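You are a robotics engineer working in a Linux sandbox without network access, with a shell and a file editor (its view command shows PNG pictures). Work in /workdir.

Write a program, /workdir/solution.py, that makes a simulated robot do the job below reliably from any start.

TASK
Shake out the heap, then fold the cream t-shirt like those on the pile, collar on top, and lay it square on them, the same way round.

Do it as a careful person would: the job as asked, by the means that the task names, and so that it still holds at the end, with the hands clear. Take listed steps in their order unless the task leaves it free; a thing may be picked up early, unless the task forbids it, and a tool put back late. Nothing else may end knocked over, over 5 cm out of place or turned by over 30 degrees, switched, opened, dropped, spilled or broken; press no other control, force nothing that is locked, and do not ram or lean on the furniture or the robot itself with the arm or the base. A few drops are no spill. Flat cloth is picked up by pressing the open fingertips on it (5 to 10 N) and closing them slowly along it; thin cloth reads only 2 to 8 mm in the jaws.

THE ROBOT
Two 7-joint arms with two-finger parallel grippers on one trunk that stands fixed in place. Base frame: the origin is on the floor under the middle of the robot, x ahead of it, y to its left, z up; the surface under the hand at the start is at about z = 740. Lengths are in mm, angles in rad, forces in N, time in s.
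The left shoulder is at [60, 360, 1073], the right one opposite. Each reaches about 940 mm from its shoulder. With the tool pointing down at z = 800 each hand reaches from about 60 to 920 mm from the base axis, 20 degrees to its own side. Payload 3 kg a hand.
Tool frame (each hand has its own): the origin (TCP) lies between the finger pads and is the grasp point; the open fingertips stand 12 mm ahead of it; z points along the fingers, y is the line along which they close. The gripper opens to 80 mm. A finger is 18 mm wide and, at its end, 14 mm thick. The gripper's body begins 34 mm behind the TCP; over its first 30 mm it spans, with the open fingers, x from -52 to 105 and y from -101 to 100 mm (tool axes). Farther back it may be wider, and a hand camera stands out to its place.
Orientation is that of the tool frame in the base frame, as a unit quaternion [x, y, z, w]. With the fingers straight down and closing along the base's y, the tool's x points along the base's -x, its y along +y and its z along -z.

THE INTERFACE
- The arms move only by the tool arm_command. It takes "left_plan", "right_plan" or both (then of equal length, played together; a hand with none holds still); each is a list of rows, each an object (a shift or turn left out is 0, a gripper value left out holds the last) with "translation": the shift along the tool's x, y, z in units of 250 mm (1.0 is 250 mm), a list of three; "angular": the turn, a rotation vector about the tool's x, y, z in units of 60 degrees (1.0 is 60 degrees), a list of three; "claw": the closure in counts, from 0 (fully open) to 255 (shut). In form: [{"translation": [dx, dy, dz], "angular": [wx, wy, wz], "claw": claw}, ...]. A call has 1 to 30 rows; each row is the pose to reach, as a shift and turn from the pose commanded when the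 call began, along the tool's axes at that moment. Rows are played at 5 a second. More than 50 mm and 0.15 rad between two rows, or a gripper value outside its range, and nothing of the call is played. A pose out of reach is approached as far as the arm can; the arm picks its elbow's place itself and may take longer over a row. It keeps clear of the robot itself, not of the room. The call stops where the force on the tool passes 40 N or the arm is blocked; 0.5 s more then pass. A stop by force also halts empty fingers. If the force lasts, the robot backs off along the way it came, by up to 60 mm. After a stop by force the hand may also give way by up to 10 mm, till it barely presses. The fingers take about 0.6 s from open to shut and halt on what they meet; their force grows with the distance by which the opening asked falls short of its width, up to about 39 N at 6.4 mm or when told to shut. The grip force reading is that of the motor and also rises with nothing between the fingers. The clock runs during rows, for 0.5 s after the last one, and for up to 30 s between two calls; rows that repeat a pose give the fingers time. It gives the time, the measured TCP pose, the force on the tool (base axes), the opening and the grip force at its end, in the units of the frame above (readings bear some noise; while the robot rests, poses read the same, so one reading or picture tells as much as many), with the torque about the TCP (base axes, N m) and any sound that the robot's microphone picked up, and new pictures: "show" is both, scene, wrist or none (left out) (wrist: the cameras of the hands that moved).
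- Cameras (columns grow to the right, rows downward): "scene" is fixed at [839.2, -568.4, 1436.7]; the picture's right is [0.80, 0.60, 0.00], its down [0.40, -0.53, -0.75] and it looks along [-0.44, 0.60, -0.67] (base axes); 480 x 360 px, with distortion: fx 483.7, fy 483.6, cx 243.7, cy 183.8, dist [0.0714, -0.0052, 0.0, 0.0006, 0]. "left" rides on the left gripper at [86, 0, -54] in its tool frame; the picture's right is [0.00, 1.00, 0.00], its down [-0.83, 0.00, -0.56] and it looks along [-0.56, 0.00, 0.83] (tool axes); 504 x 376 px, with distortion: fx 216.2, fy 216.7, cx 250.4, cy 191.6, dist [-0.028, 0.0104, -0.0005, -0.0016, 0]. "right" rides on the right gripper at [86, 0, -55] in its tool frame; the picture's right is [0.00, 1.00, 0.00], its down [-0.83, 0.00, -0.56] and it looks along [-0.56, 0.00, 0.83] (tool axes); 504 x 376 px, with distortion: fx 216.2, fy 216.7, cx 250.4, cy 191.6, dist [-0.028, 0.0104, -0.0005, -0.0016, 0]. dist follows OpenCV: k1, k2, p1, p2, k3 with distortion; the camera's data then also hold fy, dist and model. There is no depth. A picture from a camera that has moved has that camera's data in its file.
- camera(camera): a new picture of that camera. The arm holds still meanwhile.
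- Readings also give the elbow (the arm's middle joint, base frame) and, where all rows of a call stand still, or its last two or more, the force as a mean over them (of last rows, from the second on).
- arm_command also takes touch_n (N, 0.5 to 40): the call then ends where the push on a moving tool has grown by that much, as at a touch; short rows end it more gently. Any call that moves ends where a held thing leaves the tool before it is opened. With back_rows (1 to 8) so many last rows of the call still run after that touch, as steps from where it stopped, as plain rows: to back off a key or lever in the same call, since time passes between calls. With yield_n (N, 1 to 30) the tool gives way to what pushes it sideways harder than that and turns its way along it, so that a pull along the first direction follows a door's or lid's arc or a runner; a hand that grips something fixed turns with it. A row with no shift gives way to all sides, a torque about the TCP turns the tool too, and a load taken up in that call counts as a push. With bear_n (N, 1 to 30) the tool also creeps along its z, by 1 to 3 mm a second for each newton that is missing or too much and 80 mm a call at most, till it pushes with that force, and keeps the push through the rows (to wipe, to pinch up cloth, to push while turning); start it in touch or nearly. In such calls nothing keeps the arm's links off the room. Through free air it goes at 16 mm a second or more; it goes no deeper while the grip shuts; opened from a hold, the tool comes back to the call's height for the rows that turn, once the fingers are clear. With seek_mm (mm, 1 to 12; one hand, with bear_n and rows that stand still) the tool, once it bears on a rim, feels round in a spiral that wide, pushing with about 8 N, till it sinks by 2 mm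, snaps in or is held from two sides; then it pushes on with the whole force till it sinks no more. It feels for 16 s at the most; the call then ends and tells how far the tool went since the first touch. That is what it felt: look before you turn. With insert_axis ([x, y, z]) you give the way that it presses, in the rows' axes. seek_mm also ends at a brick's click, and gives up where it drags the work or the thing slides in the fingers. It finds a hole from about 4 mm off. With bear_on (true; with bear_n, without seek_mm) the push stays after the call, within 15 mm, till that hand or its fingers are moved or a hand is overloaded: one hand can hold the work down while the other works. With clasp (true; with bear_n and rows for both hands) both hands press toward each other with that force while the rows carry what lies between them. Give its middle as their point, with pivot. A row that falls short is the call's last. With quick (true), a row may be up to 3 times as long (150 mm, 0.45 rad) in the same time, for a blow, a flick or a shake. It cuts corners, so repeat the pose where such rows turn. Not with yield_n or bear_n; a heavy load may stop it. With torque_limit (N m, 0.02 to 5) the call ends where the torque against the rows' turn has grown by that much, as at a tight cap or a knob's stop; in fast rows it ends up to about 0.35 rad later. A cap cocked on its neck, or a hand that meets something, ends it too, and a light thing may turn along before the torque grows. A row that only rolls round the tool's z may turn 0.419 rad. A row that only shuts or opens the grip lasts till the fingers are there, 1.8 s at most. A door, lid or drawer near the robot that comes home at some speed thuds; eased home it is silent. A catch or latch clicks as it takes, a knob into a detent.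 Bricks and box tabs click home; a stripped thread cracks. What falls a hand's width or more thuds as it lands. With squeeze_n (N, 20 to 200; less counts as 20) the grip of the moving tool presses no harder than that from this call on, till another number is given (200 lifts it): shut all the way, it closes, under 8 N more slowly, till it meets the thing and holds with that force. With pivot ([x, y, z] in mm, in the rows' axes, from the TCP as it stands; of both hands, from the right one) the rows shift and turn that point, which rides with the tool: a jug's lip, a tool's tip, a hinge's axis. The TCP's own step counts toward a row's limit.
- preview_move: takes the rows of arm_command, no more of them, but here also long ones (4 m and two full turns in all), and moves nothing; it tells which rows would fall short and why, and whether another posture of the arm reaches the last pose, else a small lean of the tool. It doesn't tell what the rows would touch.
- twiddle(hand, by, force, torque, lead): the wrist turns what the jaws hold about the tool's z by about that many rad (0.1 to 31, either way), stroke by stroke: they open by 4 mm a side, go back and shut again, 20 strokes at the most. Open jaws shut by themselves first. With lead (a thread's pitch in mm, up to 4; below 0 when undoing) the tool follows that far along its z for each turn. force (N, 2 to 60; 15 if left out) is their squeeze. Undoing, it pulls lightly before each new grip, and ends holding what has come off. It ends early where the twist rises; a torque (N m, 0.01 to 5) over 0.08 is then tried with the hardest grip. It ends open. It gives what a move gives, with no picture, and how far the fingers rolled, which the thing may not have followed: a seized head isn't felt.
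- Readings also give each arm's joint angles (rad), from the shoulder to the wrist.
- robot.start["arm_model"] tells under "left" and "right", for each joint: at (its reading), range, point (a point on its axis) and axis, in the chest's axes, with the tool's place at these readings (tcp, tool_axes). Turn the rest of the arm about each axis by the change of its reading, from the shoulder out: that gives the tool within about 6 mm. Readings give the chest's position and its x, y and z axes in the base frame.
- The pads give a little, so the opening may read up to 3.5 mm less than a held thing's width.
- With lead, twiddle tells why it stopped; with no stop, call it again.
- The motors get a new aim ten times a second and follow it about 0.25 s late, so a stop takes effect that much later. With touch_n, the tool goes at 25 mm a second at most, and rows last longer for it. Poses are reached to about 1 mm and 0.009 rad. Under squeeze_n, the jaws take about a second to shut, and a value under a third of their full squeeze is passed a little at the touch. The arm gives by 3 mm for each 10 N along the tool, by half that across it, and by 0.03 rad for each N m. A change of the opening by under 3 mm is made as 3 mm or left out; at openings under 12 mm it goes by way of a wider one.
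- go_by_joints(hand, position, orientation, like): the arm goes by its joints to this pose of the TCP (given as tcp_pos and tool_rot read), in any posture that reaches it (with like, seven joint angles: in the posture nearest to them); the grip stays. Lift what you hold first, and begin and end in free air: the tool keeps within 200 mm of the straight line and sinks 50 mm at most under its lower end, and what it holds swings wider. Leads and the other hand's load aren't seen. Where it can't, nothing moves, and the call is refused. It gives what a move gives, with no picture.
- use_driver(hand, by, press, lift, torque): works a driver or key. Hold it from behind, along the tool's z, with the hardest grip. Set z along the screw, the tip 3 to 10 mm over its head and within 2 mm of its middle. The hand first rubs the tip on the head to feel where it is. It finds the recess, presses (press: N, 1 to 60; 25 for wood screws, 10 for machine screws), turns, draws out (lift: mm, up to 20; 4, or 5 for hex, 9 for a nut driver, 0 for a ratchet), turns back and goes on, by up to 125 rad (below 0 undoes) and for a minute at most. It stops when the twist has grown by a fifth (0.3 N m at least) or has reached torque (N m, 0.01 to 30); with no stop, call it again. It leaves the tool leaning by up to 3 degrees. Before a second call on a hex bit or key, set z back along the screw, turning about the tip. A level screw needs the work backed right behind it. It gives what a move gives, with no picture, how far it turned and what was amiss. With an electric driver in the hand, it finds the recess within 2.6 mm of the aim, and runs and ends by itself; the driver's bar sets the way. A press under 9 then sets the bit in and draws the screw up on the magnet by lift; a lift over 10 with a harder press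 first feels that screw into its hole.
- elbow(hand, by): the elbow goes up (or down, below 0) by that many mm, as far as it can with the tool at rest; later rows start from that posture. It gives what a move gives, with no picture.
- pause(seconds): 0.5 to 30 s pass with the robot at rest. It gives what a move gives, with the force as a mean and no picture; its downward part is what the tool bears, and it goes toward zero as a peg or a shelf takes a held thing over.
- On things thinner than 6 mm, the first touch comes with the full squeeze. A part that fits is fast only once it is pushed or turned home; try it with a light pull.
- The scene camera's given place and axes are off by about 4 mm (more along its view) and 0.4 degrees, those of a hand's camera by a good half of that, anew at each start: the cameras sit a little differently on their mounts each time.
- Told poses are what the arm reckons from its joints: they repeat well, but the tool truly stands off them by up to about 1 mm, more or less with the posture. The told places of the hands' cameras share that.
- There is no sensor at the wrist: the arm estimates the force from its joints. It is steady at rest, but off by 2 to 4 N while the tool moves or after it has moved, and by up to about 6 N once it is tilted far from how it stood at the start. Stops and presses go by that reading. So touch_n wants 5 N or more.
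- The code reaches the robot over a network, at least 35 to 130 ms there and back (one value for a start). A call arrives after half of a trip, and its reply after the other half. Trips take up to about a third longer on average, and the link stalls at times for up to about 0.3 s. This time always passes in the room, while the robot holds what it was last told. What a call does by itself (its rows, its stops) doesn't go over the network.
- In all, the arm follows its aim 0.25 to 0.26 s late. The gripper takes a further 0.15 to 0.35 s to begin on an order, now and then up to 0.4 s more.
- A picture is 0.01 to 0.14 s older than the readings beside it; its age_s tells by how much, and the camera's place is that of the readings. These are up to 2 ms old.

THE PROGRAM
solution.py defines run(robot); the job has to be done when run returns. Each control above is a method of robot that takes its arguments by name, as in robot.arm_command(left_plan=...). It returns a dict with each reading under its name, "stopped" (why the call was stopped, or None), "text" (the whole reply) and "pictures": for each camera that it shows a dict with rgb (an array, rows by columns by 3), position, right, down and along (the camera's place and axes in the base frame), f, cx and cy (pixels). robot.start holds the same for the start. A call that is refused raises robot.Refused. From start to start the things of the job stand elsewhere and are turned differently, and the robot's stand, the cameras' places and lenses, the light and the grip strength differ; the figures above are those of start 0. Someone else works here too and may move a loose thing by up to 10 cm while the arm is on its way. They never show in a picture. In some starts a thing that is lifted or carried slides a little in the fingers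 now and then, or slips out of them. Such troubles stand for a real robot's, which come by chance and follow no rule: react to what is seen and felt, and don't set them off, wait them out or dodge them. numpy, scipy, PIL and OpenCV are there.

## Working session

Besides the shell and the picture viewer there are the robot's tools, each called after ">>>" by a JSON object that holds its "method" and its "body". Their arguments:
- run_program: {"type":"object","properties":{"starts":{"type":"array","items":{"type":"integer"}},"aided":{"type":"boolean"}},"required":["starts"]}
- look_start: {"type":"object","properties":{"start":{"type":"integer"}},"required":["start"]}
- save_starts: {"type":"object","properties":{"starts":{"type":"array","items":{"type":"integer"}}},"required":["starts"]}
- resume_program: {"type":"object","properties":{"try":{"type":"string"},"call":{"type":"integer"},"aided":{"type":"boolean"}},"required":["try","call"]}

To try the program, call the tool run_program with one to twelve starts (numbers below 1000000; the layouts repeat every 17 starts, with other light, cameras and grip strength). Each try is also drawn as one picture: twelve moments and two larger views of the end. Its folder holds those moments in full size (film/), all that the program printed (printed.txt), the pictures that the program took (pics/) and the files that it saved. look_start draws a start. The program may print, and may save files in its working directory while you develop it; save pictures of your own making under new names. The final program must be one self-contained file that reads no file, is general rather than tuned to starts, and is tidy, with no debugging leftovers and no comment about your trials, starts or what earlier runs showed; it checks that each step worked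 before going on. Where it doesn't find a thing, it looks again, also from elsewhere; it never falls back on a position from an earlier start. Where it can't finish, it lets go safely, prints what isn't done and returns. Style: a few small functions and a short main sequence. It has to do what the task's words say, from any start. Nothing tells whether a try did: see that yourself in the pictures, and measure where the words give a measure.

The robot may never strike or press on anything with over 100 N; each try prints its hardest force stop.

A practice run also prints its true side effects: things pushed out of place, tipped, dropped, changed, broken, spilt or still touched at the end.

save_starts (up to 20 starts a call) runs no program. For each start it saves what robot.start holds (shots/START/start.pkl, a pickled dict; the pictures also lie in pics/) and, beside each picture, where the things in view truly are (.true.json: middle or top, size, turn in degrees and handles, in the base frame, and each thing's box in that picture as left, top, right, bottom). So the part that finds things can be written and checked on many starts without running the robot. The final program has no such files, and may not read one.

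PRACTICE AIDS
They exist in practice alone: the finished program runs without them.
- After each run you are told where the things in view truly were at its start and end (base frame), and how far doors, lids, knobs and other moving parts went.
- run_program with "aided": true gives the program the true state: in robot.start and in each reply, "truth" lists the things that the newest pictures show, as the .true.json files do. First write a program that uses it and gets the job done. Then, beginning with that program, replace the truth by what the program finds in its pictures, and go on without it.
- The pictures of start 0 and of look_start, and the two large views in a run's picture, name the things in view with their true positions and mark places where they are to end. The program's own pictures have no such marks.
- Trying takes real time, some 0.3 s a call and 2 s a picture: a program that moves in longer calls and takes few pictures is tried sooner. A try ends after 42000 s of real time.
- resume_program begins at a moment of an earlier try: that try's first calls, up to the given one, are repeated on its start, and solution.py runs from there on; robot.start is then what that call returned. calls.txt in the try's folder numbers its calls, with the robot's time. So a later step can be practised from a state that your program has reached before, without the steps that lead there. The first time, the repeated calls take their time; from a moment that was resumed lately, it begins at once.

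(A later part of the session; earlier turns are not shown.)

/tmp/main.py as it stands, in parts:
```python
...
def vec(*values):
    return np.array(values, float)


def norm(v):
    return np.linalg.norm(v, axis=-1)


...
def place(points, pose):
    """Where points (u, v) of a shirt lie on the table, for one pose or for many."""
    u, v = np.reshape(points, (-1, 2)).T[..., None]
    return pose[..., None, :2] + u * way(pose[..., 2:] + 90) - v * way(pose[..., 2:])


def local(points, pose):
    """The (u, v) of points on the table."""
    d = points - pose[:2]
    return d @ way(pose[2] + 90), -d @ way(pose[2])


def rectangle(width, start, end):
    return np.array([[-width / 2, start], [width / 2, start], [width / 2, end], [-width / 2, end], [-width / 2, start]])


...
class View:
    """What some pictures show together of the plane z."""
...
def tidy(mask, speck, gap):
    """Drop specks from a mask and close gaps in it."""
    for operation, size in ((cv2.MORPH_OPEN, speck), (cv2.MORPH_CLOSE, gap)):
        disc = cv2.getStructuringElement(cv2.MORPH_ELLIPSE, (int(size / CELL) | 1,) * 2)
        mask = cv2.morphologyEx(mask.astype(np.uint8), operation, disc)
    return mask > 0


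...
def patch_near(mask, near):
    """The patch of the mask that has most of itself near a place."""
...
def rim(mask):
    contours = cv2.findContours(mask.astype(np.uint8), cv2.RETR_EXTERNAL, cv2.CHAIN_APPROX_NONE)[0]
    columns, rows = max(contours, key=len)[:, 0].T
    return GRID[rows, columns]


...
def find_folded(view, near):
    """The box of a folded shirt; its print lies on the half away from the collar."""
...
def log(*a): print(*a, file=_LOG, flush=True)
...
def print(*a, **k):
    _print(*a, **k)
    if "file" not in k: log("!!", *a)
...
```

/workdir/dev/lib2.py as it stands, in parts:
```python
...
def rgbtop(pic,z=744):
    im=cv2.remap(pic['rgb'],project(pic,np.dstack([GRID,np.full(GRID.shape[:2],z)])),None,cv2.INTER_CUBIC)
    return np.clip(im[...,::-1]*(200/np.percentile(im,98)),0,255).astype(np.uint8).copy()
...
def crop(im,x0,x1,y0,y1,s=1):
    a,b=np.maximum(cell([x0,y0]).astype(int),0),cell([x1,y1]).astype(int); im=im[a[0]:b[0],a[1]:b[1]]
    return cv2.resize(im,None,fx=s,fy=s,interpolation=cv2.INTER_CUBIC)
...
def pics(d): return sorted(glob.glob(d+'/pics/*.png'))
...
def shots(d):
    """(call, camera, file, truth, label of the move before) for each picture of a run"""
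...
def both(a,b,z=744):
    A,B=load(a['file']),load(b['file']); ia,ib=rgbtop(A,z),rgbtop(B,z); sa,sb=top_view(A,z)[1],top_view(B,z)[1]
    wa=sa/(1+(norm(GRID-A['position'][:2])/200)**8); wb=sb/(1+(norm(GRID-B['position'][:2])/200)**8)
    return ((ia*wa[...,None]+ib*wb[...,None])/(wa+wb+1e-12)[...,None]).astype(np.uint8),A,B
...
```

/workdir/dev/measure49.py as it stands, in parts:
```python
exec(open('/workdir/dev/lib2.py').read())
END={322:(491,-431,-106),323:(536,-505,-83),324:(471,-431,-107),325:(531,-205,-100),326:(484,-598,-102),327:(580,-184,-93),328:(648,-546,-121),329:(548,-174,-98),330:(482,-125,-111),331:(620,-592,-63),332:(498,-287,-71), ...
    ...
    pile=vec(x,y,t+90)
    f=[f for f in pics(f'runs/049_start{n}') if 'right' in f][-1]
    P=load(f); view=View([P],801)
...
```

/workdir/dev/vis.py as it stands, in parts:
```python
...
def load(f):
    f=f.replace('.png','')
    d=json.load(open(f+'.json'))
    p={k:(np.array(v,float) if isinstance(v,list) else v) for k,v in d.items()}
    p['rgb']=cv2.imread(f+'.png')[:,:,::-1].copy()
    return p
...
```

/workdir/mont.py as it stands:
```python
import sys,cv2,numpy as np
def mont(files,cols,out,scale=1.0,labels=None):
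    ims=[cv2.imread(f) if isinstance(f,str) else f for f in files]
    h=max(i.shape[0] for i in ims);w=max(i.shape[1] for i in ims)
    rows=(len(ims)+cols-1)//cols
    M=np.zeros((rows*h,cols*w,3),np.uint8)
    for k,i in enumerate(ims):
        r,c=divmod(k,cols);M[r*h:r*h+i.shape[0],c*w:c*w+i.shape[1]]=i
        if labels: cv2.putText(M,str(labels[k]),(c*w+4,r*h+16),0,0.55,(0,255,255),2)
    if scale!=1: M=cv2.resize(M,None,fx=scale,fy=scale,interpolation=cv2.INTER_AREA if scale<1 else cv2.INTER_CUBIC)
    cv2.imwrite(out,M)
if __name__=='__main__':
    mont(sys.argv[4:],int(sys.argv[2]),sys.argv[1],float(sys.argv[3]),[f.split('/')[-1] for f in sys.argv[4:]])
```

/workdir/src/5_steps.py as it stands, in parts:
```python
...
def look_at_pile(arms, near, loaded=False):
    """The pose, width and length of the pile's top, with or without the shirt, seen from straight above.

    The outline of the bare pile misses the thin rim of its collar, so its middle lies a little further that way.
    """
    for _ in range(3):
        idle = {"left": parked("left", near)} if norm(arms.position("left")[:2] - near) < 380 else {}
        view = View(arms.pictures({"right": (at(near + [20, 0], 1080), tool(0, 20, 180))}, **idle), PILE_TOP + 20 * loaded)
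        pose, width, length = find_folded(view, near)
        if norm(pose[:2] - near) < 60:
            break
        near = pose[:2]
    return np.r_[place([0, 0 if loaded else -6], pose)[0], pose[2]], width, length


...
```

View /tmp/a.png

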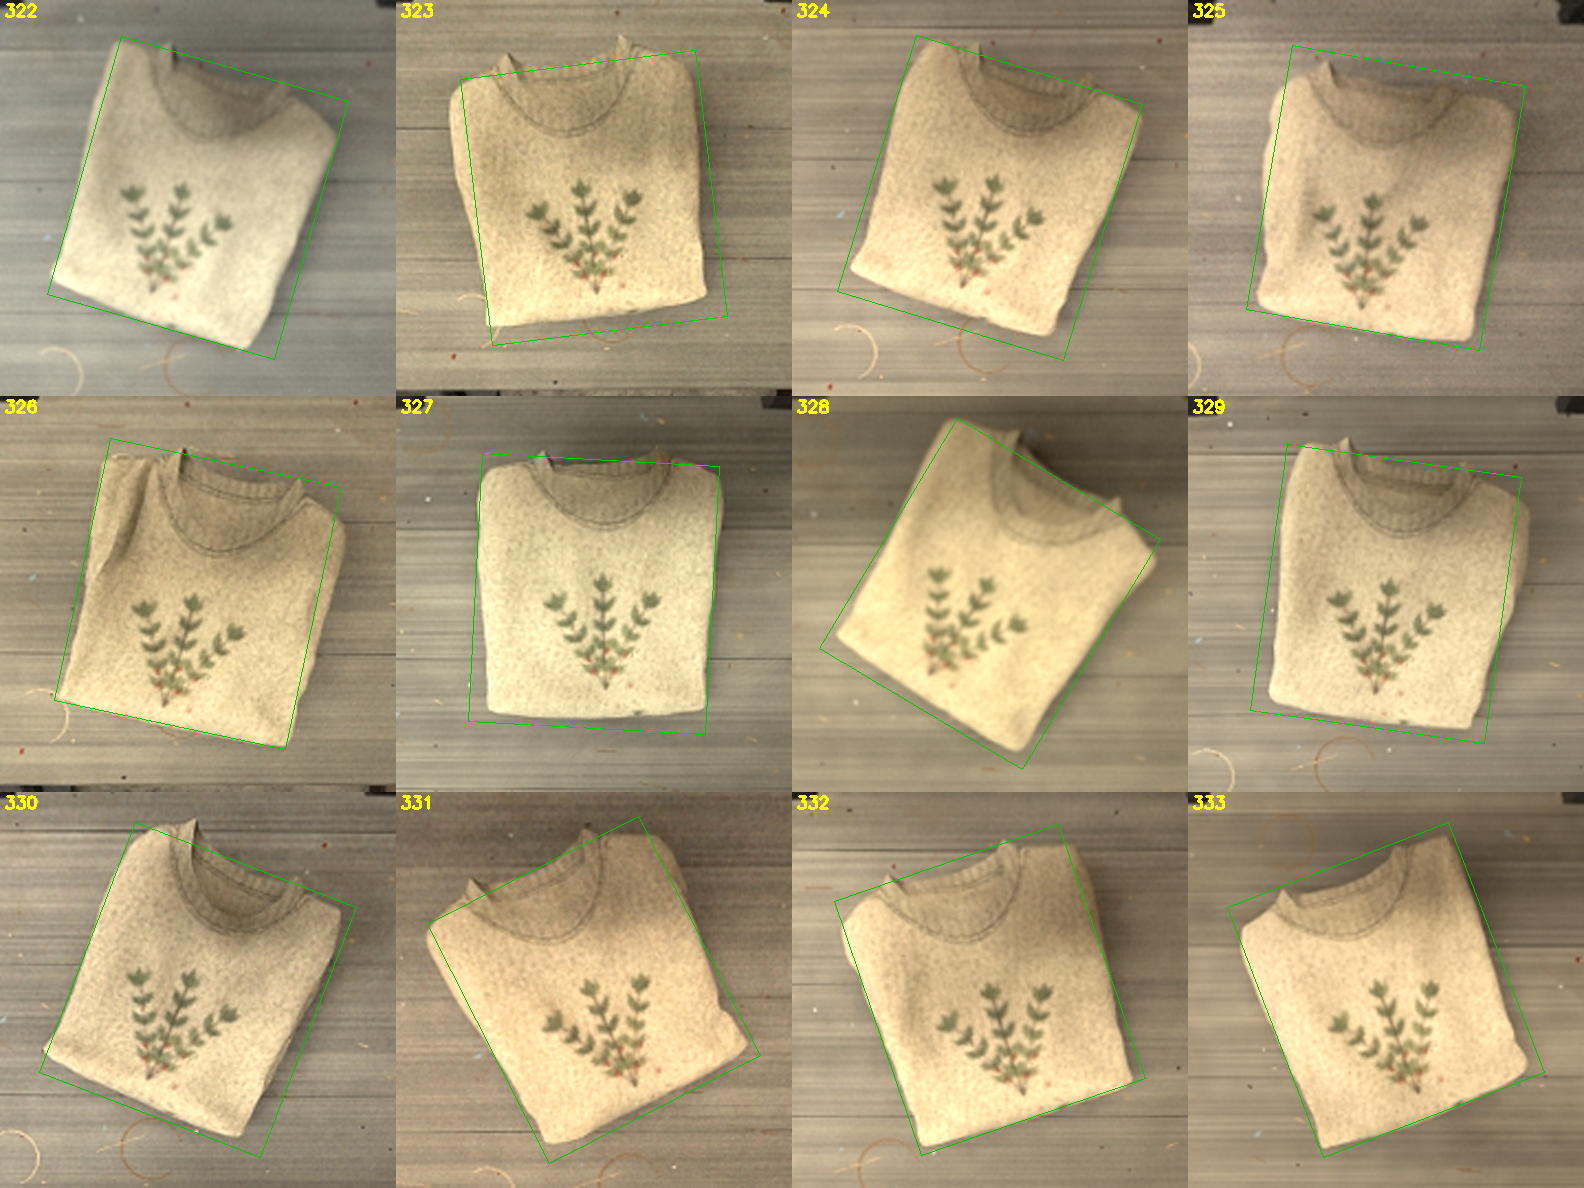

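View /workdir/runs/049_start326/film.png

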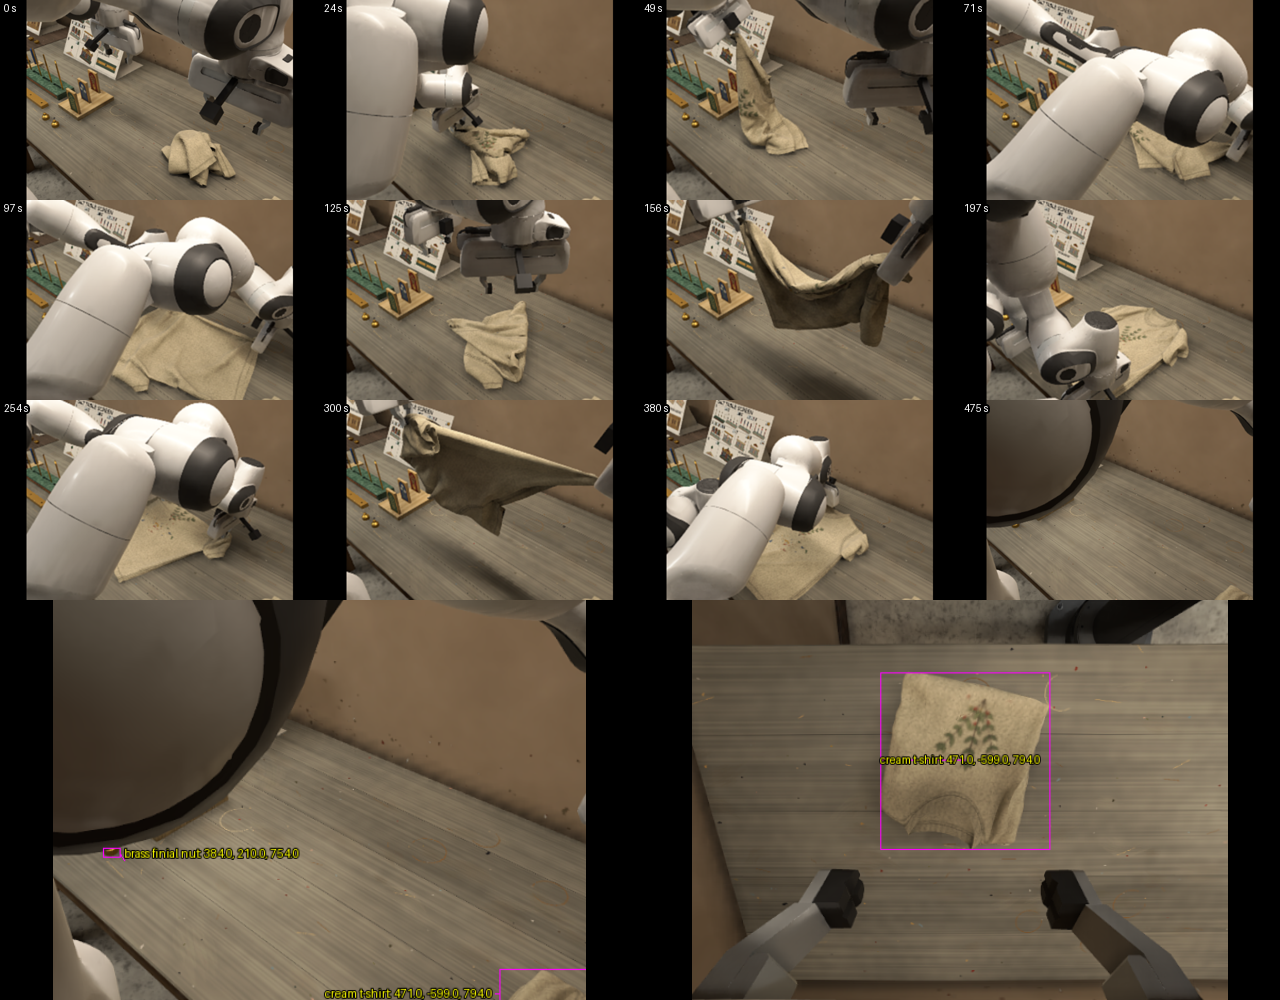

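View /workdir/runs/049_start332/film.png

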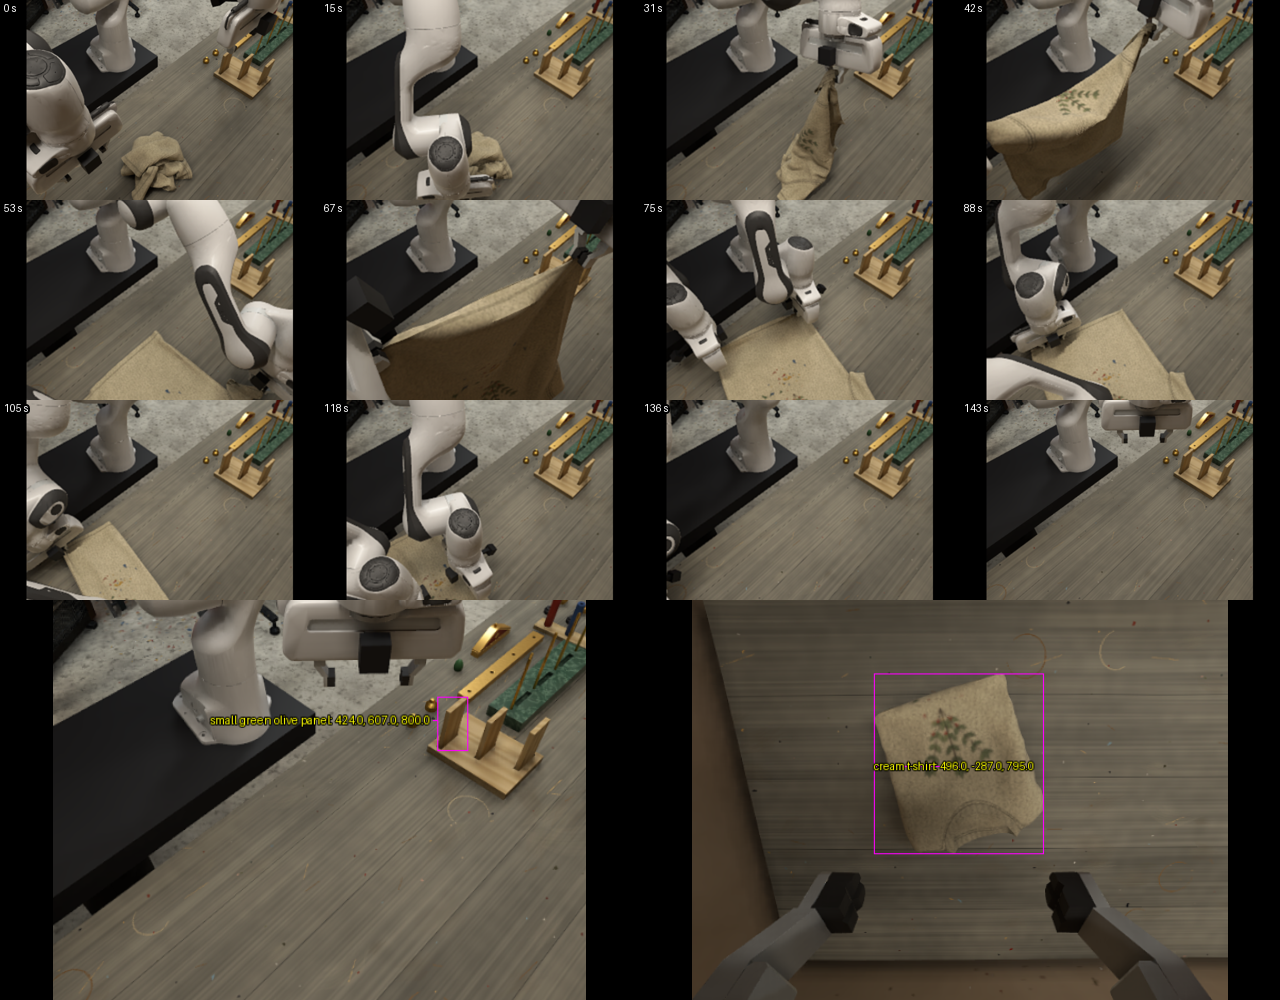

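```bash
cd /workdir && head -c 1500 runs/049_start332/calls.txt; echo; for s in $(seq 322 333); do echo "== $s: $(grep -ciE 'left the tool|slip' runs/049_start$s/calls.txt) slips, $(grep -ciE 'thud' runs/049_start$s/calls.txt) thuds, $(grep -ciE 'refus' runs/049_start$s/calls.txt) refused"; done; cat runs/049_start3*/calls.txt | sed -E 's/[0-9.]+//g' | cut -c1-120 | sort | uniq -c | sort -rn | head -20; cmp solution.py runs/049_start322/solution.py && echo same file; grep -nE 'open\(|imread|imwrite|np\.(load|save)|truth|pickle' solution.py
```

```text
1 2.4 s arm_command
2 2.4 s camera
3 2.5 s camera
4 4.3 s arm_command
5 4.3 s camera
6 7.8 s arm_command
7 7.9 s camera
8 7.9 s camera
9 10.4 s arm_command
10 15.2 s arm_command
11 16.3 s arm_command
12 19.5 s arm_command
13 25.1 s arm_command
14 27.4 s arm_command
15 30.8 s arm_command
16 33.1 s arm_command
17 33.2 s camera
18 35.7 s arm_command
19 36.8 s arm_command
20 38.8 s arm_command
21 42.4 s arm_command
22 45.9 s arm_command
23 47.5 s arm_command
24 51.8 s arm_command
25 52.8 s arm_command
26 54.1 s arm_command
27 56.5 s arm_command
28 56.5 s camera
29 56.6 s camera
30 59.6 s arm_command
31 60.7 s arm_command
32 62.7 s arm_command
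33 67.4 s arm_command
34 70.2 s arm_command
35 75.4 s arm_command
36 76.9 s arm_command
37 78.3 s arm_command
38 80.9 s arm_command
39 83.4 s go_by_joints
40 83.5 s camera
41 83.5 s camera
42 88.3 s arm_command
43 89.4 s arm_command
44 96.8 s arm_command
45 100.5 s arm_command
46 105.1 s arm_command
47 106.1 s arm_command
48 107.4 s arm_command
49 110.8 s arm_command
50 110.9 s camera
51 110.9 s camera
52 114.5 s arm_command
53 114.5 s camera
54 118.2 s arm_command
55 119.8 s arm_command
56 128.8 s arm_command
57 133.0 s arm_command
58 136.1 s arm_command
59 137.5 s arm_command
60 139.4 s arm_command
61 143.4 s arm_command
62 143.5 s camera

== 322: 0 slips, 0 thuds, 0 refused
== 323: 0 slips, 0 thuds, 0 refused
== 324: 0 slips, 0 thuds, 0 refused
== 325: 0 slips, 0 thuds, 0 refused
== 326: 0 slips, 0 thuds, 0 refused
== 327: 0 slips, 0 thuds, 0 refused
== 328: 0 slips, 0 thuds, 0 refused
== 329: 0 slips, 0 thuds, 0 refused
== 330: 0 slips, 0 thuds, 0 refused
== 331: 0 slips, 0 thuds, 0 refused
== 332: 0 slips, 0 thuds, 0 refused
== 333: 0 slips, 0 thuds, 0 refused
    897   s arm_command
    238   s camera
     31   s go_by_joints
same file
```

```bash
cd /workdir && cat > dev/measure49b.py <<'EOF'
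exec(open('/workdir/dev/lib2.py').read())
ims=[];labs=[]
for n,(x,y,t) in {332:(498,-287,-71),326:(481,-605,-97)}.items():
    pile=vec(x,y,t+90); F=[f for f in pics(f'runs/049_start{n}') if 'right' in f]
    bare=[f for f in F if norm(np.array(load(f)['position'][:2])-pile[:2])<130 and load(f)['position'][2]>1050 and '000_' not in f]
    print(n,[os.path.basename(f) for f in bare])
    for f,zs in ((bare[0],(771,781)),(F[-1],(790,801,812))):
        P=load(f)
        if f==F[-1] and n==326: pile=vec(484,-598,-12)
        for z in zs:
            view=View([P],z); mask=patch_near(tidy(patch_near(view.cloth,pile[:2]),12,0),pile[:2]); u,v=local(rim(mask),pile)
            out=[]
            for s in (1,-1):
                k=(s*u>70)&(abs(v)<85); a=np.polyfit(v[k],s*u[k],1); k2=s*u>70
                out.append((s*u[k2]-np.polyval(a,v[k2])).max())
            print(' ',os.path.basename(f),'z',z,'u %.0f..%.0f v %.0f..%.0f'%(u.min(),u.max(),v.min(),v.max()),'beyond own straight sides %.0f %.0f'%tuple(out))
        im=rgbtop(P,zs[1]); x0,y0=pile[:2]-170; im=crop(im,x0,x0+340,y0,y0+340,3)
        g=lambda p:tuple(int(v) for v in ((np.array(p[:2])-[x0,y0])*1.5)[::-1])
        cv2.polylines(im,[np.array([g(p) for p in place(rectangle(215,-122,122),pile)])],True,(0,200,0),1)
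        ims.append(cv2.resize(im,(510,510))[::-1,::-1].copy()); labs.append(f'{n} '+('packet' if f==F[-1] else 'bare pile'))
mont(ims,2,'/tmp/a.png',1,labs)
EOF
python dev/measure49b.py
```

```text
332 ['005_right.png', '021_right.png', '037_right.png', '053_right.png', '067_right.png', '069_right.png', '082_right.png']
  005_right.png z 771 u -122..102 v -112..124 beyond own straight sides 2 8
  005_right.png z 781 u -118..100 v -108..122 beyond own straight sides 2 8
  082_right.png z 790 u -130..113 v -125..129 beyond own straight sides 4 6
  082_right.png z 801 u -126..110 v -120..126 beyond own straight sides 5 5
  082_right.png z 812 u -121..107 v -115..124 beyond own straight sides 5 5
326 ['006_right.png', '009_right.png', '053_right.png', '071_right.png', '112_right.png', '183_right.png', '198_right.png', '225_right.png', '257_right.png']
  006_right.png z 771 u -107..103 v -117..116 beyond own straight sides 2 4
  006_right.png z 781 u -105..100 v -113..114 beyond own straight sides 2 3
  257_right.png z 790 u -125..111 v -115..128 beyond own straight sides 9 3
  257_right.png z 801 u -122..107 v -112..125 beyond own straight sides 9 3
  257_right.png z 812 u -119..103 v -106..122 beyond own straight sides 9 2
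```

View /tmp/a.png

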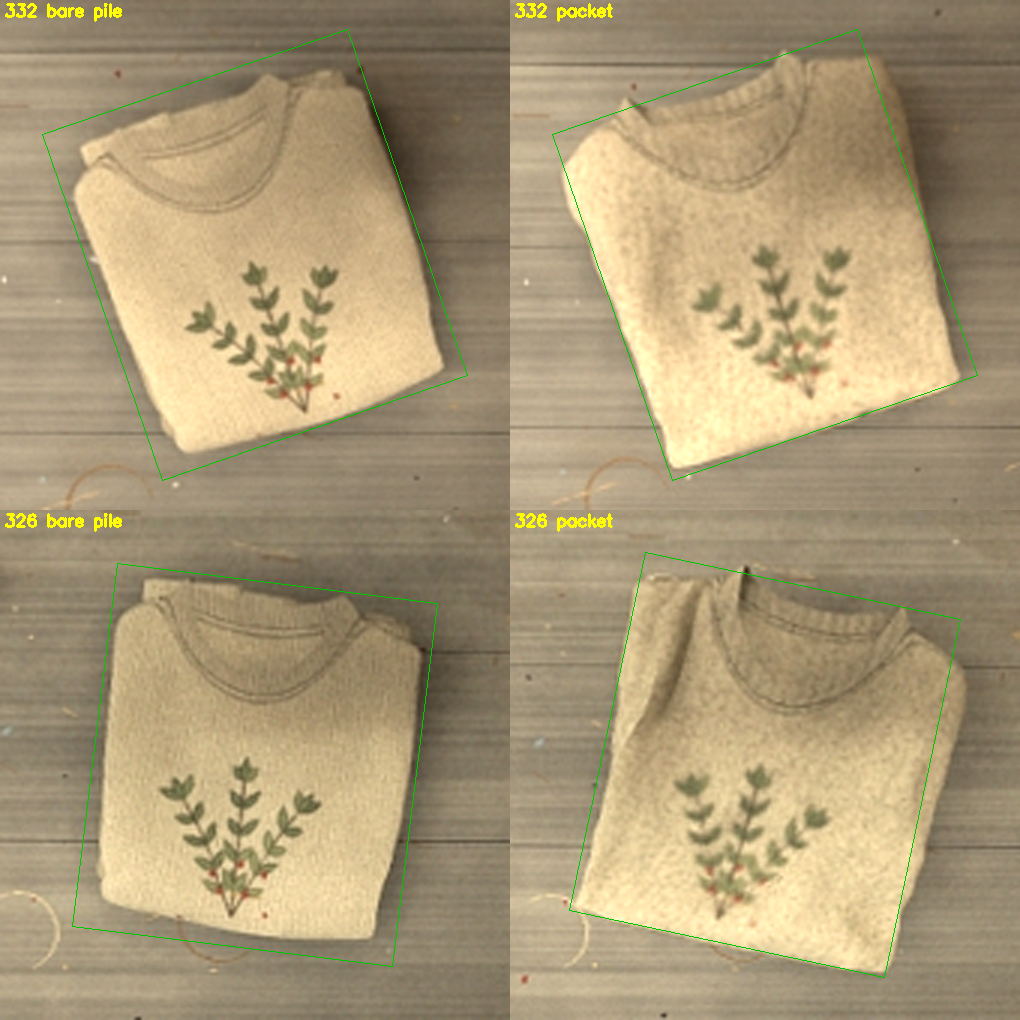

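```bash
cd /workdir && python - <<'EOF'
import json,glob
seen=set()
for f in sorted(glob.glob('shots/*/pics/*.true.json'))[:60]:
    T=json.load(open(f))
    T=T if isinstance(T,list) else T.get('things',T)
    for t in T:
        s=json.dumps(t)
        if 'folded' in s:
            k=str(t.get('size'))
            if k not in seen: seen.add(k); print(f,s[:400])
EOF
cat dev/sizes.py dev/stackcheck.py; sed -n 1,80p dev/world.py; cat dev/wrap.py | head -70
```

```text
shots/0/pics/000_left.true.json {"name": "folded cream t-shirt", "centre": [543.0, -515.0, 771.0], "size": [215.0, 244.0, 21.0], "yaw": -81.0, "tilt": 0, "foot_top_z": [761.0, 781.0]}
import sys
exec(open('/workdir/dev/lib2.py').read())
for run in sys.argv[1:]:
  for d in sorted(glob.glob(f'runs/{run}_start*')):
    L=open(d+'/log.txt').read().split('\n'); ls=[l for l in L if "'outline'" in l and '771.0]' in l or "'outline'" in l and '770.0]' in l]
    if not ls: continue
    l=ls[-1]; o=np.array(ast.literal_eval(re.search(r"'outline', (\[\[.*?\]\])",l).group(1))); m=re.search(r"\(\[([-\d.]+), ([-\d.]+), 7[67]\d.0\], ([-\d.]+)\)",l); pile=np.array(list(map(float,m.groups())))
    u,v=local(o[:,:2],pile); k=np.argsort(v); top,bot=k[:2],k[2:]
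    N=np.array(ast.literal_eval(re.search(r'\[\[.*?\], [\d.]+\]',l).group(0))[4]); nu,nv=local(N[:2],pile)
    fill=[x for x in L if 'fill' in x][-1:]; box=[x for x in L[L.index(l):] if 'find_box' in x][:1]
    print(d[5:],'collar end',np.sort(u[top]).round().astype(int),int(np.ptp(u[top])),'fold end',np.sort(u[bot]).round().astype(int),int(np.ptp(u[bot])),'v',int(v[top].mean()),int(v[bot].mean()),'neck',int(nu),int(nv),'|',re.sub(r'widths at [-\d,]*','',fill[0][3:]) if fill else '','|',box[0][box[0].index(']')+2:] if box else '')
import sys
exec(open('/workdir/dev/lib2.py').read())
for run in sys.argv[1:]:
  for d in sorted(glob.glob(f'runs/{run}_start*')):
    S=shots(d); k=[i for i,s in enumerate(S) if s['hist'] and s['hist'][-1].startswith('check_stack/look')]
    if not k: continue
    L=open(d+'/log.txt').read().split('\n'); top=S[k[0]]; i=[i for i,l in enumerate(L) if l.startswith(f"{top['call']} pic")][0]
    j=max(j for j in range(i) if 'look_at_pile' in L[j] and 'check_stack' not in L[j]); b=[x for x in L[j:] if 'find_box' in x][0]
    pile=np.array(ast.literal_eval(b[b.index('('):])[0]); m=re.search(r"\(\[([-\d.]+), ([-\d.]+), 7[67]\d.0\], ([-\d.]+)\)",L[i]); true=np.array(list(map(float,m.groups())))
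    view=View([load(top['file'])],PILE_TOP+20); mask=patch_near(tidy(patch_near(view.cloth,pile[:2]),36,0),pile[:2]); pose,w,l=find_folded(view,pile[:2])
    u,v=local(rim(mask),pile); U,V=local(GRID[mask],pile); lu,lv=local(np.median(GRID[view.leaves&mask],0),pile)
    print(d[5:],'pile err',(np.r_[local(pile[:2],true),pile[2]-true[2]]).round(1),'box',round(w),round(l),'turn',round(pose[2]-pile[2],1),'fill %.2f'%(area(mask)/w/l),'u',round(u.min()),round(u.max()),'v',round(v.min()),round(v.max()),'p3',np.percentile(U,[3,97]).round(),'leaves',round(lu),round(lv))
"""Mock robot with a toy world that is drawn into the hand cameras. usage: world.py solution.py starts..."""
import sys,os,inspect,runpy,pickle,traceback
sys.path.insert(0,'/workdir/dev')
import mock,kin
exec(open('/workdir/dev/lib2.py').read())
HALF=np.vstack([NECK_TO_SLEEVE,[[175,185],[173,491]]]); SHIRT=np.vstack([HALF,(HALF*[-1,1])[::-1]])
def pose_from(a,b,A,B):
    ang=heading(B-A)-heading(np.diff(place([a,b],vec(0,0,0)),axis=0)[0]); p=vec(0,0,ang); p[:2]=(A+B)/2-place([a,b],p).mean(0); return p
class World(mock.Mock):
    def __init__(s,n):
        super().__init__(n); k=n%17; s.front=GP[k][0]-189; s.left=GP[k][1]-35; s.pile=PILE[k].copy(); s.tip=vec(*CUFF[k])+[12,0]
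        s.heap=s.tip+[-20,135]; s.shapes=[s.heap+85*way(np.arange(0,360,20.)),s.tip+np.array([[-15,0],[15,0],[10,90],[-25,90]])]; s.print=None; s.packet=False; s.base={h:s.start['pictures'][h] for h in HANDS}
        s.rel={}
        for h in HANDS:
            R=Rotation.from_quat(s.start[h+'_tool_rot']).inv(); b=s.base[h]
            s.rel[h]={k:R.apply(np.array(b[k])-(np.array(s.start[h+'_tcp_pos']) if k=='position' else 0)) for k in('position','right','down','along')}
    def stack(s): return [f.function for f in inspect.stack(0)]
    def arm_command(s,**kw):
        st=s.stack(); s.label='/'.join(f for f in st[1:6][::-1] if f not in('play','go','arm_command','<module>','run','wrapped','call'))
        r=super().arm_command(**kw); L,R=(r[h+'_tcp_pos'][:2] for h in HANDS)
        for h in HANDS:
            P,Rr,pts,_=kin.fk(h,s.q[h],True); B=P+mock.BODY@Rr.T
            if h=='right' and min(pts[3][1]-70,B[:,1].min())<s.left-1245+40: s.notes.append(f'  start {s.n} {s.label}: WALL elbow {pts[3].round()}')
            if ((B[:,1]>s.left-5)&(B[:,2]<870)).any(): s.notes.append(f'  start {s.n} {s.label}: CLUTTER {P.round()}')
        if 'shake_by_tip' in st and r['left_tcp_pos'][2]<1080 and s.w['left']<10 and 'take_tips' not in st:
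            d=way(-60.); s.shapes=[place([[0,0],[70,70],[70,400],[-70,400],[-70,70]],np.r_[L+230*d,-60])]; s.print=None
        if ('release' in st or 'set_jaws' in st and 'lay_on_pile' in st) and 'play' in st and 'go' not in st:
            s.print=None
            if 'put_down' in st: s.packet=0; s.shapes=[*s.shapes[:1],R+np.array([[-15,62],[15,62],[50,-300],[-50,-300]])]
            elif 'lay_stretched' in st and os.environ.get('DIAG') and 'open_up' in st: s.shapes=[place(np.array([p for p in SHIRT if tuple(p)!=(173,491)])*[-1,1],pose_from([-262,130],[160,460],L,R))]
            elif 'lay_stretched' in st: p=pose_from([250,130],[-250,130],L,R); s.shapes=[place([[265,115],[173,190],[173,491],[-173,491],[-173,190],[-265,115]],p)]; s.print=p
            elif 'spread' in st:
                f=[f for f in inspect.stack(0) if f.function=='spread'][0].frame.f_locals; p=f['plan']; s.shapes=[place(SHIRT,p)]; s.print=p
                if os.environ.get('TWICE') and not getattr(s,'once',0): s.once=1; s.shapes=[place(np.minimum(SHIRT,[999,440]),p)]
            elif 'fold_sides' in st:
                f=[f for f in inspect.stack(0) if f.function=='fold_sides'][0].frame.f_locals; p=f['plan']; s.shapes=[place(rectangle(198,0,486),p)]; s.print=p
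            elif any(f.startswith('lay_') for f in st) and r['left_tcp_pos'][2]>790: s.shapes=[]; s.packet=1+(bool(os.environ.get('BADSTACK')) and not getattr(s,'laid',0)); s.laid=1
        if 'slide_pile' in st:
            f=[f for f in inspect.stack(0) if f.function=='slide_pile'][0].frame.f_locals; s.pile=pushed(f['table'].pile,f['target'])
        return r
    def camera(s,camera):
        r=super().camera(camera); P,R=kin.fk(camera,s.q[camera]); pic=dict(s.base[camera])
        for k,v in s.rel[camera].items(): pic[k]=R@v+(P if k=='position' else 0)
        im=np.zeros((376,504,3),np.uint8); im[:]=(60,60,60)
        def poly(Q,z,col):
            Q=trace(np.vstack([Q,Q[:1]]),10); uv=project(pic,np.c_[Q,np.full(len(Q),z)]); uv=uv[uv[:,0]!=-99]
            if len(uv)>2: cv2.fillPoly(im,[(uv*16).astype(np.int32)],col,cv2.LINE_AA,4)
        def leaves(p,v,z):
            for u in(-45,0,45):
                for dv in(-25,0,25): poly(place([u*(1-dv/50)/1.5,v+dv],p)+7*way(np.arange(0,360,45.)),z,(110,112,75))
        im[:]=(120,112,98); poly(np.array([[-100,-900],[s.front,-900],[s.front,900],[-100,900]]),740,(60,60,60))
        poly(np.array([[160,0],[350,0],[350,130],[160,130]])+[s.front,s.left],740,(190,150,100))
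        for Q in s.shapes: poly(Q,744,(190,174,143))
        if s.print is not None: leaves(s.print,160,744)
        poly(place(rectangle(202,-112,114),s.pile),781,(190,174,143)); leaves(s.pile,55,781)
        if s.packet: q=np.r_[place([35*(s.packet-1),0],s.pile)[0],s.pile[2]]; poly(place(rectangle(220,-118,120),q),801,(190,174,143)); leaves(q,45,801)
        pic['rgb']=np.clip(im+np.random.default_rng(0).normal(0,1.5,im.shape),0,255).astype(np.uint8); r['pictures']={camera:pic}; return r
if __name__=='__main__':
    os.makedirs('/tmp/mock',exist_ok=True); f=os.path.abspath(sys.argv[1]); os.chdir('/tmp/mock')
    for n in map(int,sys.argv[2:]):
        m=World(n)
        try: runpy.run_path(f)['run'](m)
        except Exception as e: print('FAILED',m.label); traceback.print_exc(limit=-3)
        print(f'start {n}: {m.t:.0f}s {m.calls} calls')
        if m.notes: print('\n'.join(dict.fromkeys(m.notes[:14])))


# ================================================================ development harness (not part of the final program)
import sys as _sys, time as _time
_LOG = open("log.txt", "w")
CLOCK_LIMIT = 2000
def log(*a): print(*a, file=_LOG, flush=True)
def _short(v):
    if isinstance(v, (tuple, list)): return "(" + ", ".join(_short(x) for x in v) + ")"
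    if isinstance(v, np.ndarray): return str(np.round(v, 1).tolist()) if v.size < 7 else f"<area {int(v.sum() * 4)}>"
    if isinstance(v, (float, np.floating)): return f"{v:.1f}"
    if isinstance(v, Table): return f"front {v.front} left {v.left} pile {v.pile.round(1)} shirt {v.shirt.round()}"
    return "" if isinstance(v, View) else str(v)
def _traced(name):
    f = globals()[name]
    def wrapped(*a, **k):
        r = f(*a, **k); log("   *", name, _short(r)); return r
    globals()[name] = wrapped
for _n in "survey find_box find_tip find_hem find_collar find_flat plan_flat plan_fold plan_stretch look_at_shirt".split(): _traced(_n)
def _stackf():
    f, st = _sys._getframe(1), []
    while f: st.append(f.f_code.co_name); f = f.f_back
    return st
class _TimeUp(BaseException): pass
class _Proxy:
    def __init__(s, robot): s.r, s.start, s.Refused, s.n, s.clock = robot, robot.start, robot.Refused, 0, 0
    def __getattr__(s, name):
        def call(**k):
            if s.clock > CLOCK_LIMIT + s.start.get("clock", 0): raise _TimeUp
            f, st = _sys._getframe(1), []
            while f: st.append(f.f_code.co_name); f = f.f_back
            st = [x for x in st[:st.index("run")] if x not in ("play", "go", "wrapped", "<listcomp>", "fold_and_stack", "pictures", "attempt", "<genexpr>", "shake_out")][:2][::-1]
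            t = _time.time(); s.n += 1
            try: r = getattr(s.r, name)(**k)
            except s.Refused as e: log(s.n, "REFUSED", name, e); raise
            s.clock = r.get("clock", s.clock)
            try: s.note(name, k, r, st)
            except Exception as e: log("log failed", repr(e))
            return r
        return call
    def note(s, name, k, r, st):
            if name == "camera":
                T = [t for t in r.get("truth", []) if t["name"] == "cream t-shirt"]
                log(s.n, "pic", k["camera"], *[[np.array(c).astype(int).tolist() for c in t["own_corners"] + [t["neck"]]] + [t["top_z"]] for t in T if k["camera"] != "left"],
                    *[("outline", np.array(t["corners"]).astype(int).tolist()) for t in T if "check_stack" in _stackf()],
                    *[(np.round(t["centre"]).tolist(), t["yaw"] + 90) for t in r.get("truth", []) if "folded" in t["name"] and "look_at_pile" in st])
            else:
                hs = [h for h in HANDS if h + "_plan" in k or k.get("hand") == h]
                log(s.n, f"[{s.clock:.0f}]", "/".join(st), *[f"{h[0]} {np.round(r[h + '_tcp_pos']).astype(int).tolist()} w{r[h + '_width']:.1f} g{r[h + '_finger_force']:.0f} f{norm(np.array(r[h + '_contact_force'])):.0f}" for h in hs], (r["stopped"] or "")[:140], *[l[:200] for l in r["text"].split("\n") if "out of reach" in l])
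_cleared = Arms.cleared
def _noting(self, paths, pushing, longest):
    out = _cleared(self, paths, pushing, longest)
    for h, rows in paths.items():
        S = np.array([self.table.way_out(hull(r), pushing) for r in rows]) if self.table else np.zeros((len(rows), 3))
        S[:, 2] *= rows[:, 2] > TABLE + 17
        if abs(S).max() > 3: log("   guard", h, S[np.argmax(norm(S))].round(), "at", rows[np.argmax(norm(S)), :3].round(), [f for f in _stackf() if f not in ("_noting", "play", "go", "_stackf")][0], "rows", len(rows), len(out[h]))
    return out
Arms.cleared = _noting
_run = run
_print = print
def print(*a, **k):
    _print(*a, **k)
    if "file" not in k: log("!!", *a)
def run(robot):
    try: _run(_Proxy(robot))
    except _TimeUp: print("time limit of the harness")
```

```bash
cd /workdir && R=$(grep -l "'outline'" runs/*/log.txt 2>/dev/null | sed -E 's#runs/([0-9]+)_.*#\1#' | sort -u | tr '\n' ' '); echo $R; cat > dev/calib.py <<'EOF'
import sys
exec(open('/workdir/dev/lib2.py').read())
rows=[]
for d in sorted(glob.glob('runs/0*_start*')):
    if not os.path.exists(d+'/log.txt') or "'outline'" not in open(d+'/log.txt').read(): continue
    try:
        S=shots(d); k=[i for i,s in enumerate(S) if s['hist'] and s['hist'][-1].startswith('check_stack/look')]
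        if not k: continue
        top=S[k[0]]; l=[l for l in open(d+'/log.txt') if l.startswith(f"{top['call']} pic")][0]
        o=np.array(ast.literal_eval(re.search(r"'outline', (\[\[.*?\]\])",l).group(1)))[:,:2]; m=re.search(r"\(\[([-\d.]+), ([-\d.]+), 7[67]\d.0\], ([-\d.]+)\)",l); pile=np.array(list(map(float,m.groups())))
        view=View([load(top['file'])],801); pose,w,ln=find_folded(view,pile[:2]); u,v=local(o,pose)
        rows.append((w,np.ptp(u),ln,np.ptp(v))); print(d[5:],'seen %.0f true %.0f | length seen %.0f true %.0f'%rows[-1])
    except Exception as e: print(d,'skip',repr(e)[:60])
r=np.array(rows); print('seen-true width mean %.1f sd %.1f; length mean %.1f sd %.1f'%((r[:,0]-r[:,1]).mean(),(r[:,0]-r[:,1]).std(),(r[:,2]-r[:,3]).mean(),(r[:,2]-r[:,3]).std()))
EOF
python dev/calib.py
```

```text
026 027 030 038
026_start221 seen 225 true 232 | length seen 240 true 220
026_start222 seen 239 true 240 | length seen 236 true 212
026_start226 seen 235 true 224 | length seen 242 true 223
026_start227 seen 251 true 245 | length seen 236 true 213
026_start228 seen 249 true 232 | length seen 232 true 241
026_start233 seen 242 true 245 | length seen 239 true 214
027_start238 seen 207 true 198 | length seen 234 true 223
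027_start245 seen 195 true 178 | length seen 251 true 224
027_start246 seen 233 true 194 | length seen 235 true 232
027_start248 seen 220 true 214 | length seen 235 true 223
027_start250 seen 229 true 216 | length seen 231 true 223
027_start253 seen 208 true 208 | length seen 237 true 222
030_start255 seen 211 true 221 | length seen 233 true 221
030_start256 seen 216 true 214 | length seen 235 true 214
030_start257 seen 223 true 205 | length seen 235 true 217
030_start259 seen 222 true 230 | length seen 238 true 216
030_start260 seen 224 true 226 | length seen 242 true 217
030_start261 seen 228 true 213 | length seen 241 true 221
030_start268 seen 218 true 204 | length seen 235 true 222
030_start269 seen 212 true 200 | length seen 237 true 221
038_start272 seen 212 true 207 | length seen 234 true 215
038_start274 seen 212 true 209 | length seen 235 true 223
038_start275 seen 216 true 215 | length seen 232 true 212
038_start277 seen 236 true 236 | length seen 239 true 216
038_start279 seen 215 true 208 | length seen 240 true 229
038_start281 seen 226 true 206 | length seen 240 true 226
038_start282 seen 222 true 221 | length seen 237 true 220
038_start283 seen 219 true 209 | length seen 233 true 221
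038_start285 seen 219 true 211 | length seen 232 true 216
038_start287 seen 219 true 198 | length seen 247 true 230
038_start288 seen 222 true 229 | length seen 235 true 216
seen-true width mean 7.1 sd 10.3; length mean 16.4 sd 7.1
```

>>> {"method": "run_program", "body": {"starts": [334,335,336,337,338], "aided": false}}

```text
start 334: the program ran to its end; ended at 186 s after 78 calls; force stops 0; side effects: none; picture: runs/050_start334/film.png
truly, at the start (base frame, mm): cream t-shirt middle [557.0, 62.0, 773.0], its own corners (two of the hem, then the upper outer ends) [[523.0, 23.0, 775.0], [518.0, 48.0, 741.0], [572.0, 100.0, 741.0], [558.0, -58.0, 751.0]], the middle of its top edge [617.0, 43.0, 742.0], 18% lying open; folded cream t-shirt middle [592.0, -210.0, 771.0], turned -74.0 degrees; folded cream t-shirt middle [601.0, -197.0, 750.0], turned -76.0 degrees; small green olive panel middle [424.0, 557.0, 800.0], turned -90.0 degrees; small blue lily panel middle [494.0, 585.0, 800.0], turned -90.0 degrees; small red jug panel middle [564.0, 613.0, 800.0], turned -90.0 degrees
truly, at the end (base frame, mm): cream t-shirt middle [597.0, -214.0, 796.0], its own corners (two of the hem, then the upper outer ends) [[679.0, -136.0, 786.0], [715.0, -236.0, 786.0], [638.0, -165.0, 808.0], [651.0, -204.0, 789.0]], the middle of its top edge [714.0, -179.0, 779.0], 29% lying open; folded cream t-shirt middle [592.0, -210.0, 771.0], turned -74.0 degrees; folded cream t-shirt middle [601.0, -197.0, 750.0], turned -76.0 degrees
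The shirt lies folded on the pile.

start 335: the program ran to its end; ended at 186 s after 77 calls; force stops 0; side effects: none; picture: runs/050_start335/film.png
truly, at the start (base frame, mm): cream t-shirt middle [595.0, -133.0, 773.0], its own corners (two of the hem, then the upper outer ends) [[564.0, -174.0, 775.0], [557.0, -150.0, 741.0], [606.0, -93.0, 741.0], [607.0, -252.0, 751.0]], the middle of its top edge [657.0, -145.0, 742.0], 18% lying open; small red jug panel middle [564.0, 413.0, 800.0], turned -90.0 degrees; small blue lily panel middle [494.0, 385.0, 800.0], turned -90.0 degrees; small green olive panel middle [424.0, 357.0, 800.0], turned -90.0 degrees; folded cream t-shirt middle [491.0, -556.0, 771.0], turned -112.0 degrees; folded cream t-shirt middle [501.0, -552.0, 750.0], turned -114.0 degrees
truly, at the end (base frame, mm): cream t-shirt middle [488.0, -542.0, 795.0], its own corners (two of the hem, then the upper outer ends) [[603.0, -552.0, 793.0], [554.0, -633.0, 801.0], [541.0, -566.0, 787.0], [522.0, -592.0, 794.0]], the middle of its top edge [600.0, -583.0, 779.0], 29% lying open; folded cream t-shirt middle [485.0, -545.0, 771.0], turned -113.0 degrees; small green olive panel middle [424.0, 357.0, 800.0], turned -90.0 degrees; folded cream t-shirt middle [491.0, -548.0, 750.0], turned -116.0 degrees; small blue lily panel middle [494.0, 385.0, 800.0], turned -90.0 degrees; small red jug panel middle [564.0, 413.0, 800.0], turned -90.0 degrees; brass finial nut middle [334.0, 360.0, 754.0], turned 90.0 degrees; brass finial nut middle [334.0, 425.0, 754.0], turned 90.0 degrees
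The shirt lies folded on the pile.

start 336: the program ran to its end; ended at 258 s after 116 calls; force stops 0; side effects: none; picture: runs/050_start336/film.png
truly, at the start (base frame, mm): cream t-shirt middle [559.0, 141.0, 773.0], its own corners (two of the hem, then the upper outer ends) [[535.0, 95.0, 775.0], [524.0, 118.0, 741.0], [564.0, 181.0, 741.0], [588.0, 24.0, 751.0]], the middle of its top edge [622.0, 137.0, 742.0], 18% lying open; small green olive panel middle [424.0, 557.0, 800.0], turned -90.0 degrees; folded cream t-shirt middle [419.0, -190.0, 771.0], turned -108.0 degrees; folded cream t-shirt middle [428.0, -190.0, 750.0], turned -110.0 degrees; small blue lily panel middle [494.0, 585.0, 800.0], turned -90.0 degrees; brass finial nut middle [334.0, 560.0, 754.0], turned 90.0 degrees; small red jug panel middle [564.0, 613.0, 800.0], turned -90.0 degrees; brass finial nut middle [334.0, 625.0, 754.0], turned 90.0 degrees
truly, at the end (base frame, mm): cream t-shirt middle [417.0, -191.0, 794.0], its own corners (two of the hem, then the upper outer ends) [[528.0, -186.0, 791.0], [503.0, -279.0, 791.0], [481.0, -182.0, 794.0], [459.0, -239.0, 788.0]], the middle of its top edge [534.0, -233.0, 781.0], 29% lying open; folded cream t-shirt middle [419.0, -190.0, 771.0], turned -108.0 degrees; folded cream t-shirt middle [428.0, -190.0, 750.0], turned -110.0 degrees
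The shirt lies folded on the pile.

start 337: the program ran to its end; ended at 260 s after 116 calls; force stops 0; side effects: none; picture: runs/050_start337/film.png
truly, at the start (base frame, mm): cream t-shirt middle [547.0, 103.0, 773.0], its own corners (two of the hem, then the upper outer ends) [[536.0, 53.0, 775.0], [520.0, 71.0, 741.0], [541.0, 143.0, 741.0], [607.0, -1.0, 751.0]], the middle of its top edge [608.0, 117.0, 742.0], 17% lying open; folded cream t-shirt middle [544.0, -327.0, 771.0], turned -78.0 degrees; small green olive panel middle [424.0, 557.0, 800.0], turned -90.0 degrees; small blue lily panel middle [494.0, 585.0, 800.0], turned -90.0 degrees; folded cream t-shirt middle [555.0, -315.0, 750.0], turned -81.0 degrees; small red jug panel middle [564.0, 613.0, 800.0], turned -90.0 degrees
truly, at the end (base frame, mm): cream t-shirt middle [540.0, -331.0, 796.0], its own corners (two of the hem, then the upper outer ends) [[639.0, -253.0, 792.0], [647.0, -372.0, 799.0], [582.0, -295.0, 801.0], [592.0, -333.0, 794.0]], the middle of its top edge [658.0, -313.0, 783.0], 27% lying open; folded cream t-shirt middle [544.0, -327.0, 771.0], turned -78.0 degrees; folded cream t-shirt middle [555.0, -315.0, 750.0], turned -81.0 degrees
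The shirt lies folded on the pile.

start 338: the program ran to its end; ended at 151 s after 62 calls; force stops 0; side effects: none; picture: runs/050_start338/film.png
truly, at the start (base frame, mm): cream t-shirt middle [565.0, 251.0, 773.0], its own corners (two of the hem, then the upper outer ends) [[545.0, 203.0, 775.0], [532.0, 225.0, 741.0], [567.0, 291.0, 741.0], [603.0, 137.0, 751.0]], the middle of its top edge [628.0, 252.0, 742.0], 18% lying open; folded cream t-shirt middle [552.0, -161.0, 771.0], turned -105.0 degrees; folded cream t-shirt middle [562.0, -162.0, 750.0], turned -108.0 degrees; small green olive panel middle [424.0, 657.0, 800.0], turned -90.0 degrees; small blue lily panel middle [494.0, 685.0, 800.0], turned -90.0 degrees; brass finial nut middle [334.0, 660.0, 754.0], turned 90.0 degrees
truly, at the end (base frame, mm): cream t-shirt middle [554.0, -161.0, 796.0], its own corners (two of the hem, then the upper outer ends) [[677.0, -133.0, 789.0], [647.0, -242.0, 793.0], [616.0, -150.0, 805.0], [606.0, -126.0, 799.0]], the middle of its top edge [674.0, -183.0, 785.0], 28% lying open; folded cream t-shirt middle [552.0, -161.0, 771.0], turned -105.0 degrees; folded cream t-shirt middle [562.0, -162.0, 750.0], turned -108.0 degrees
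The shirt lies folded on the pile.
```

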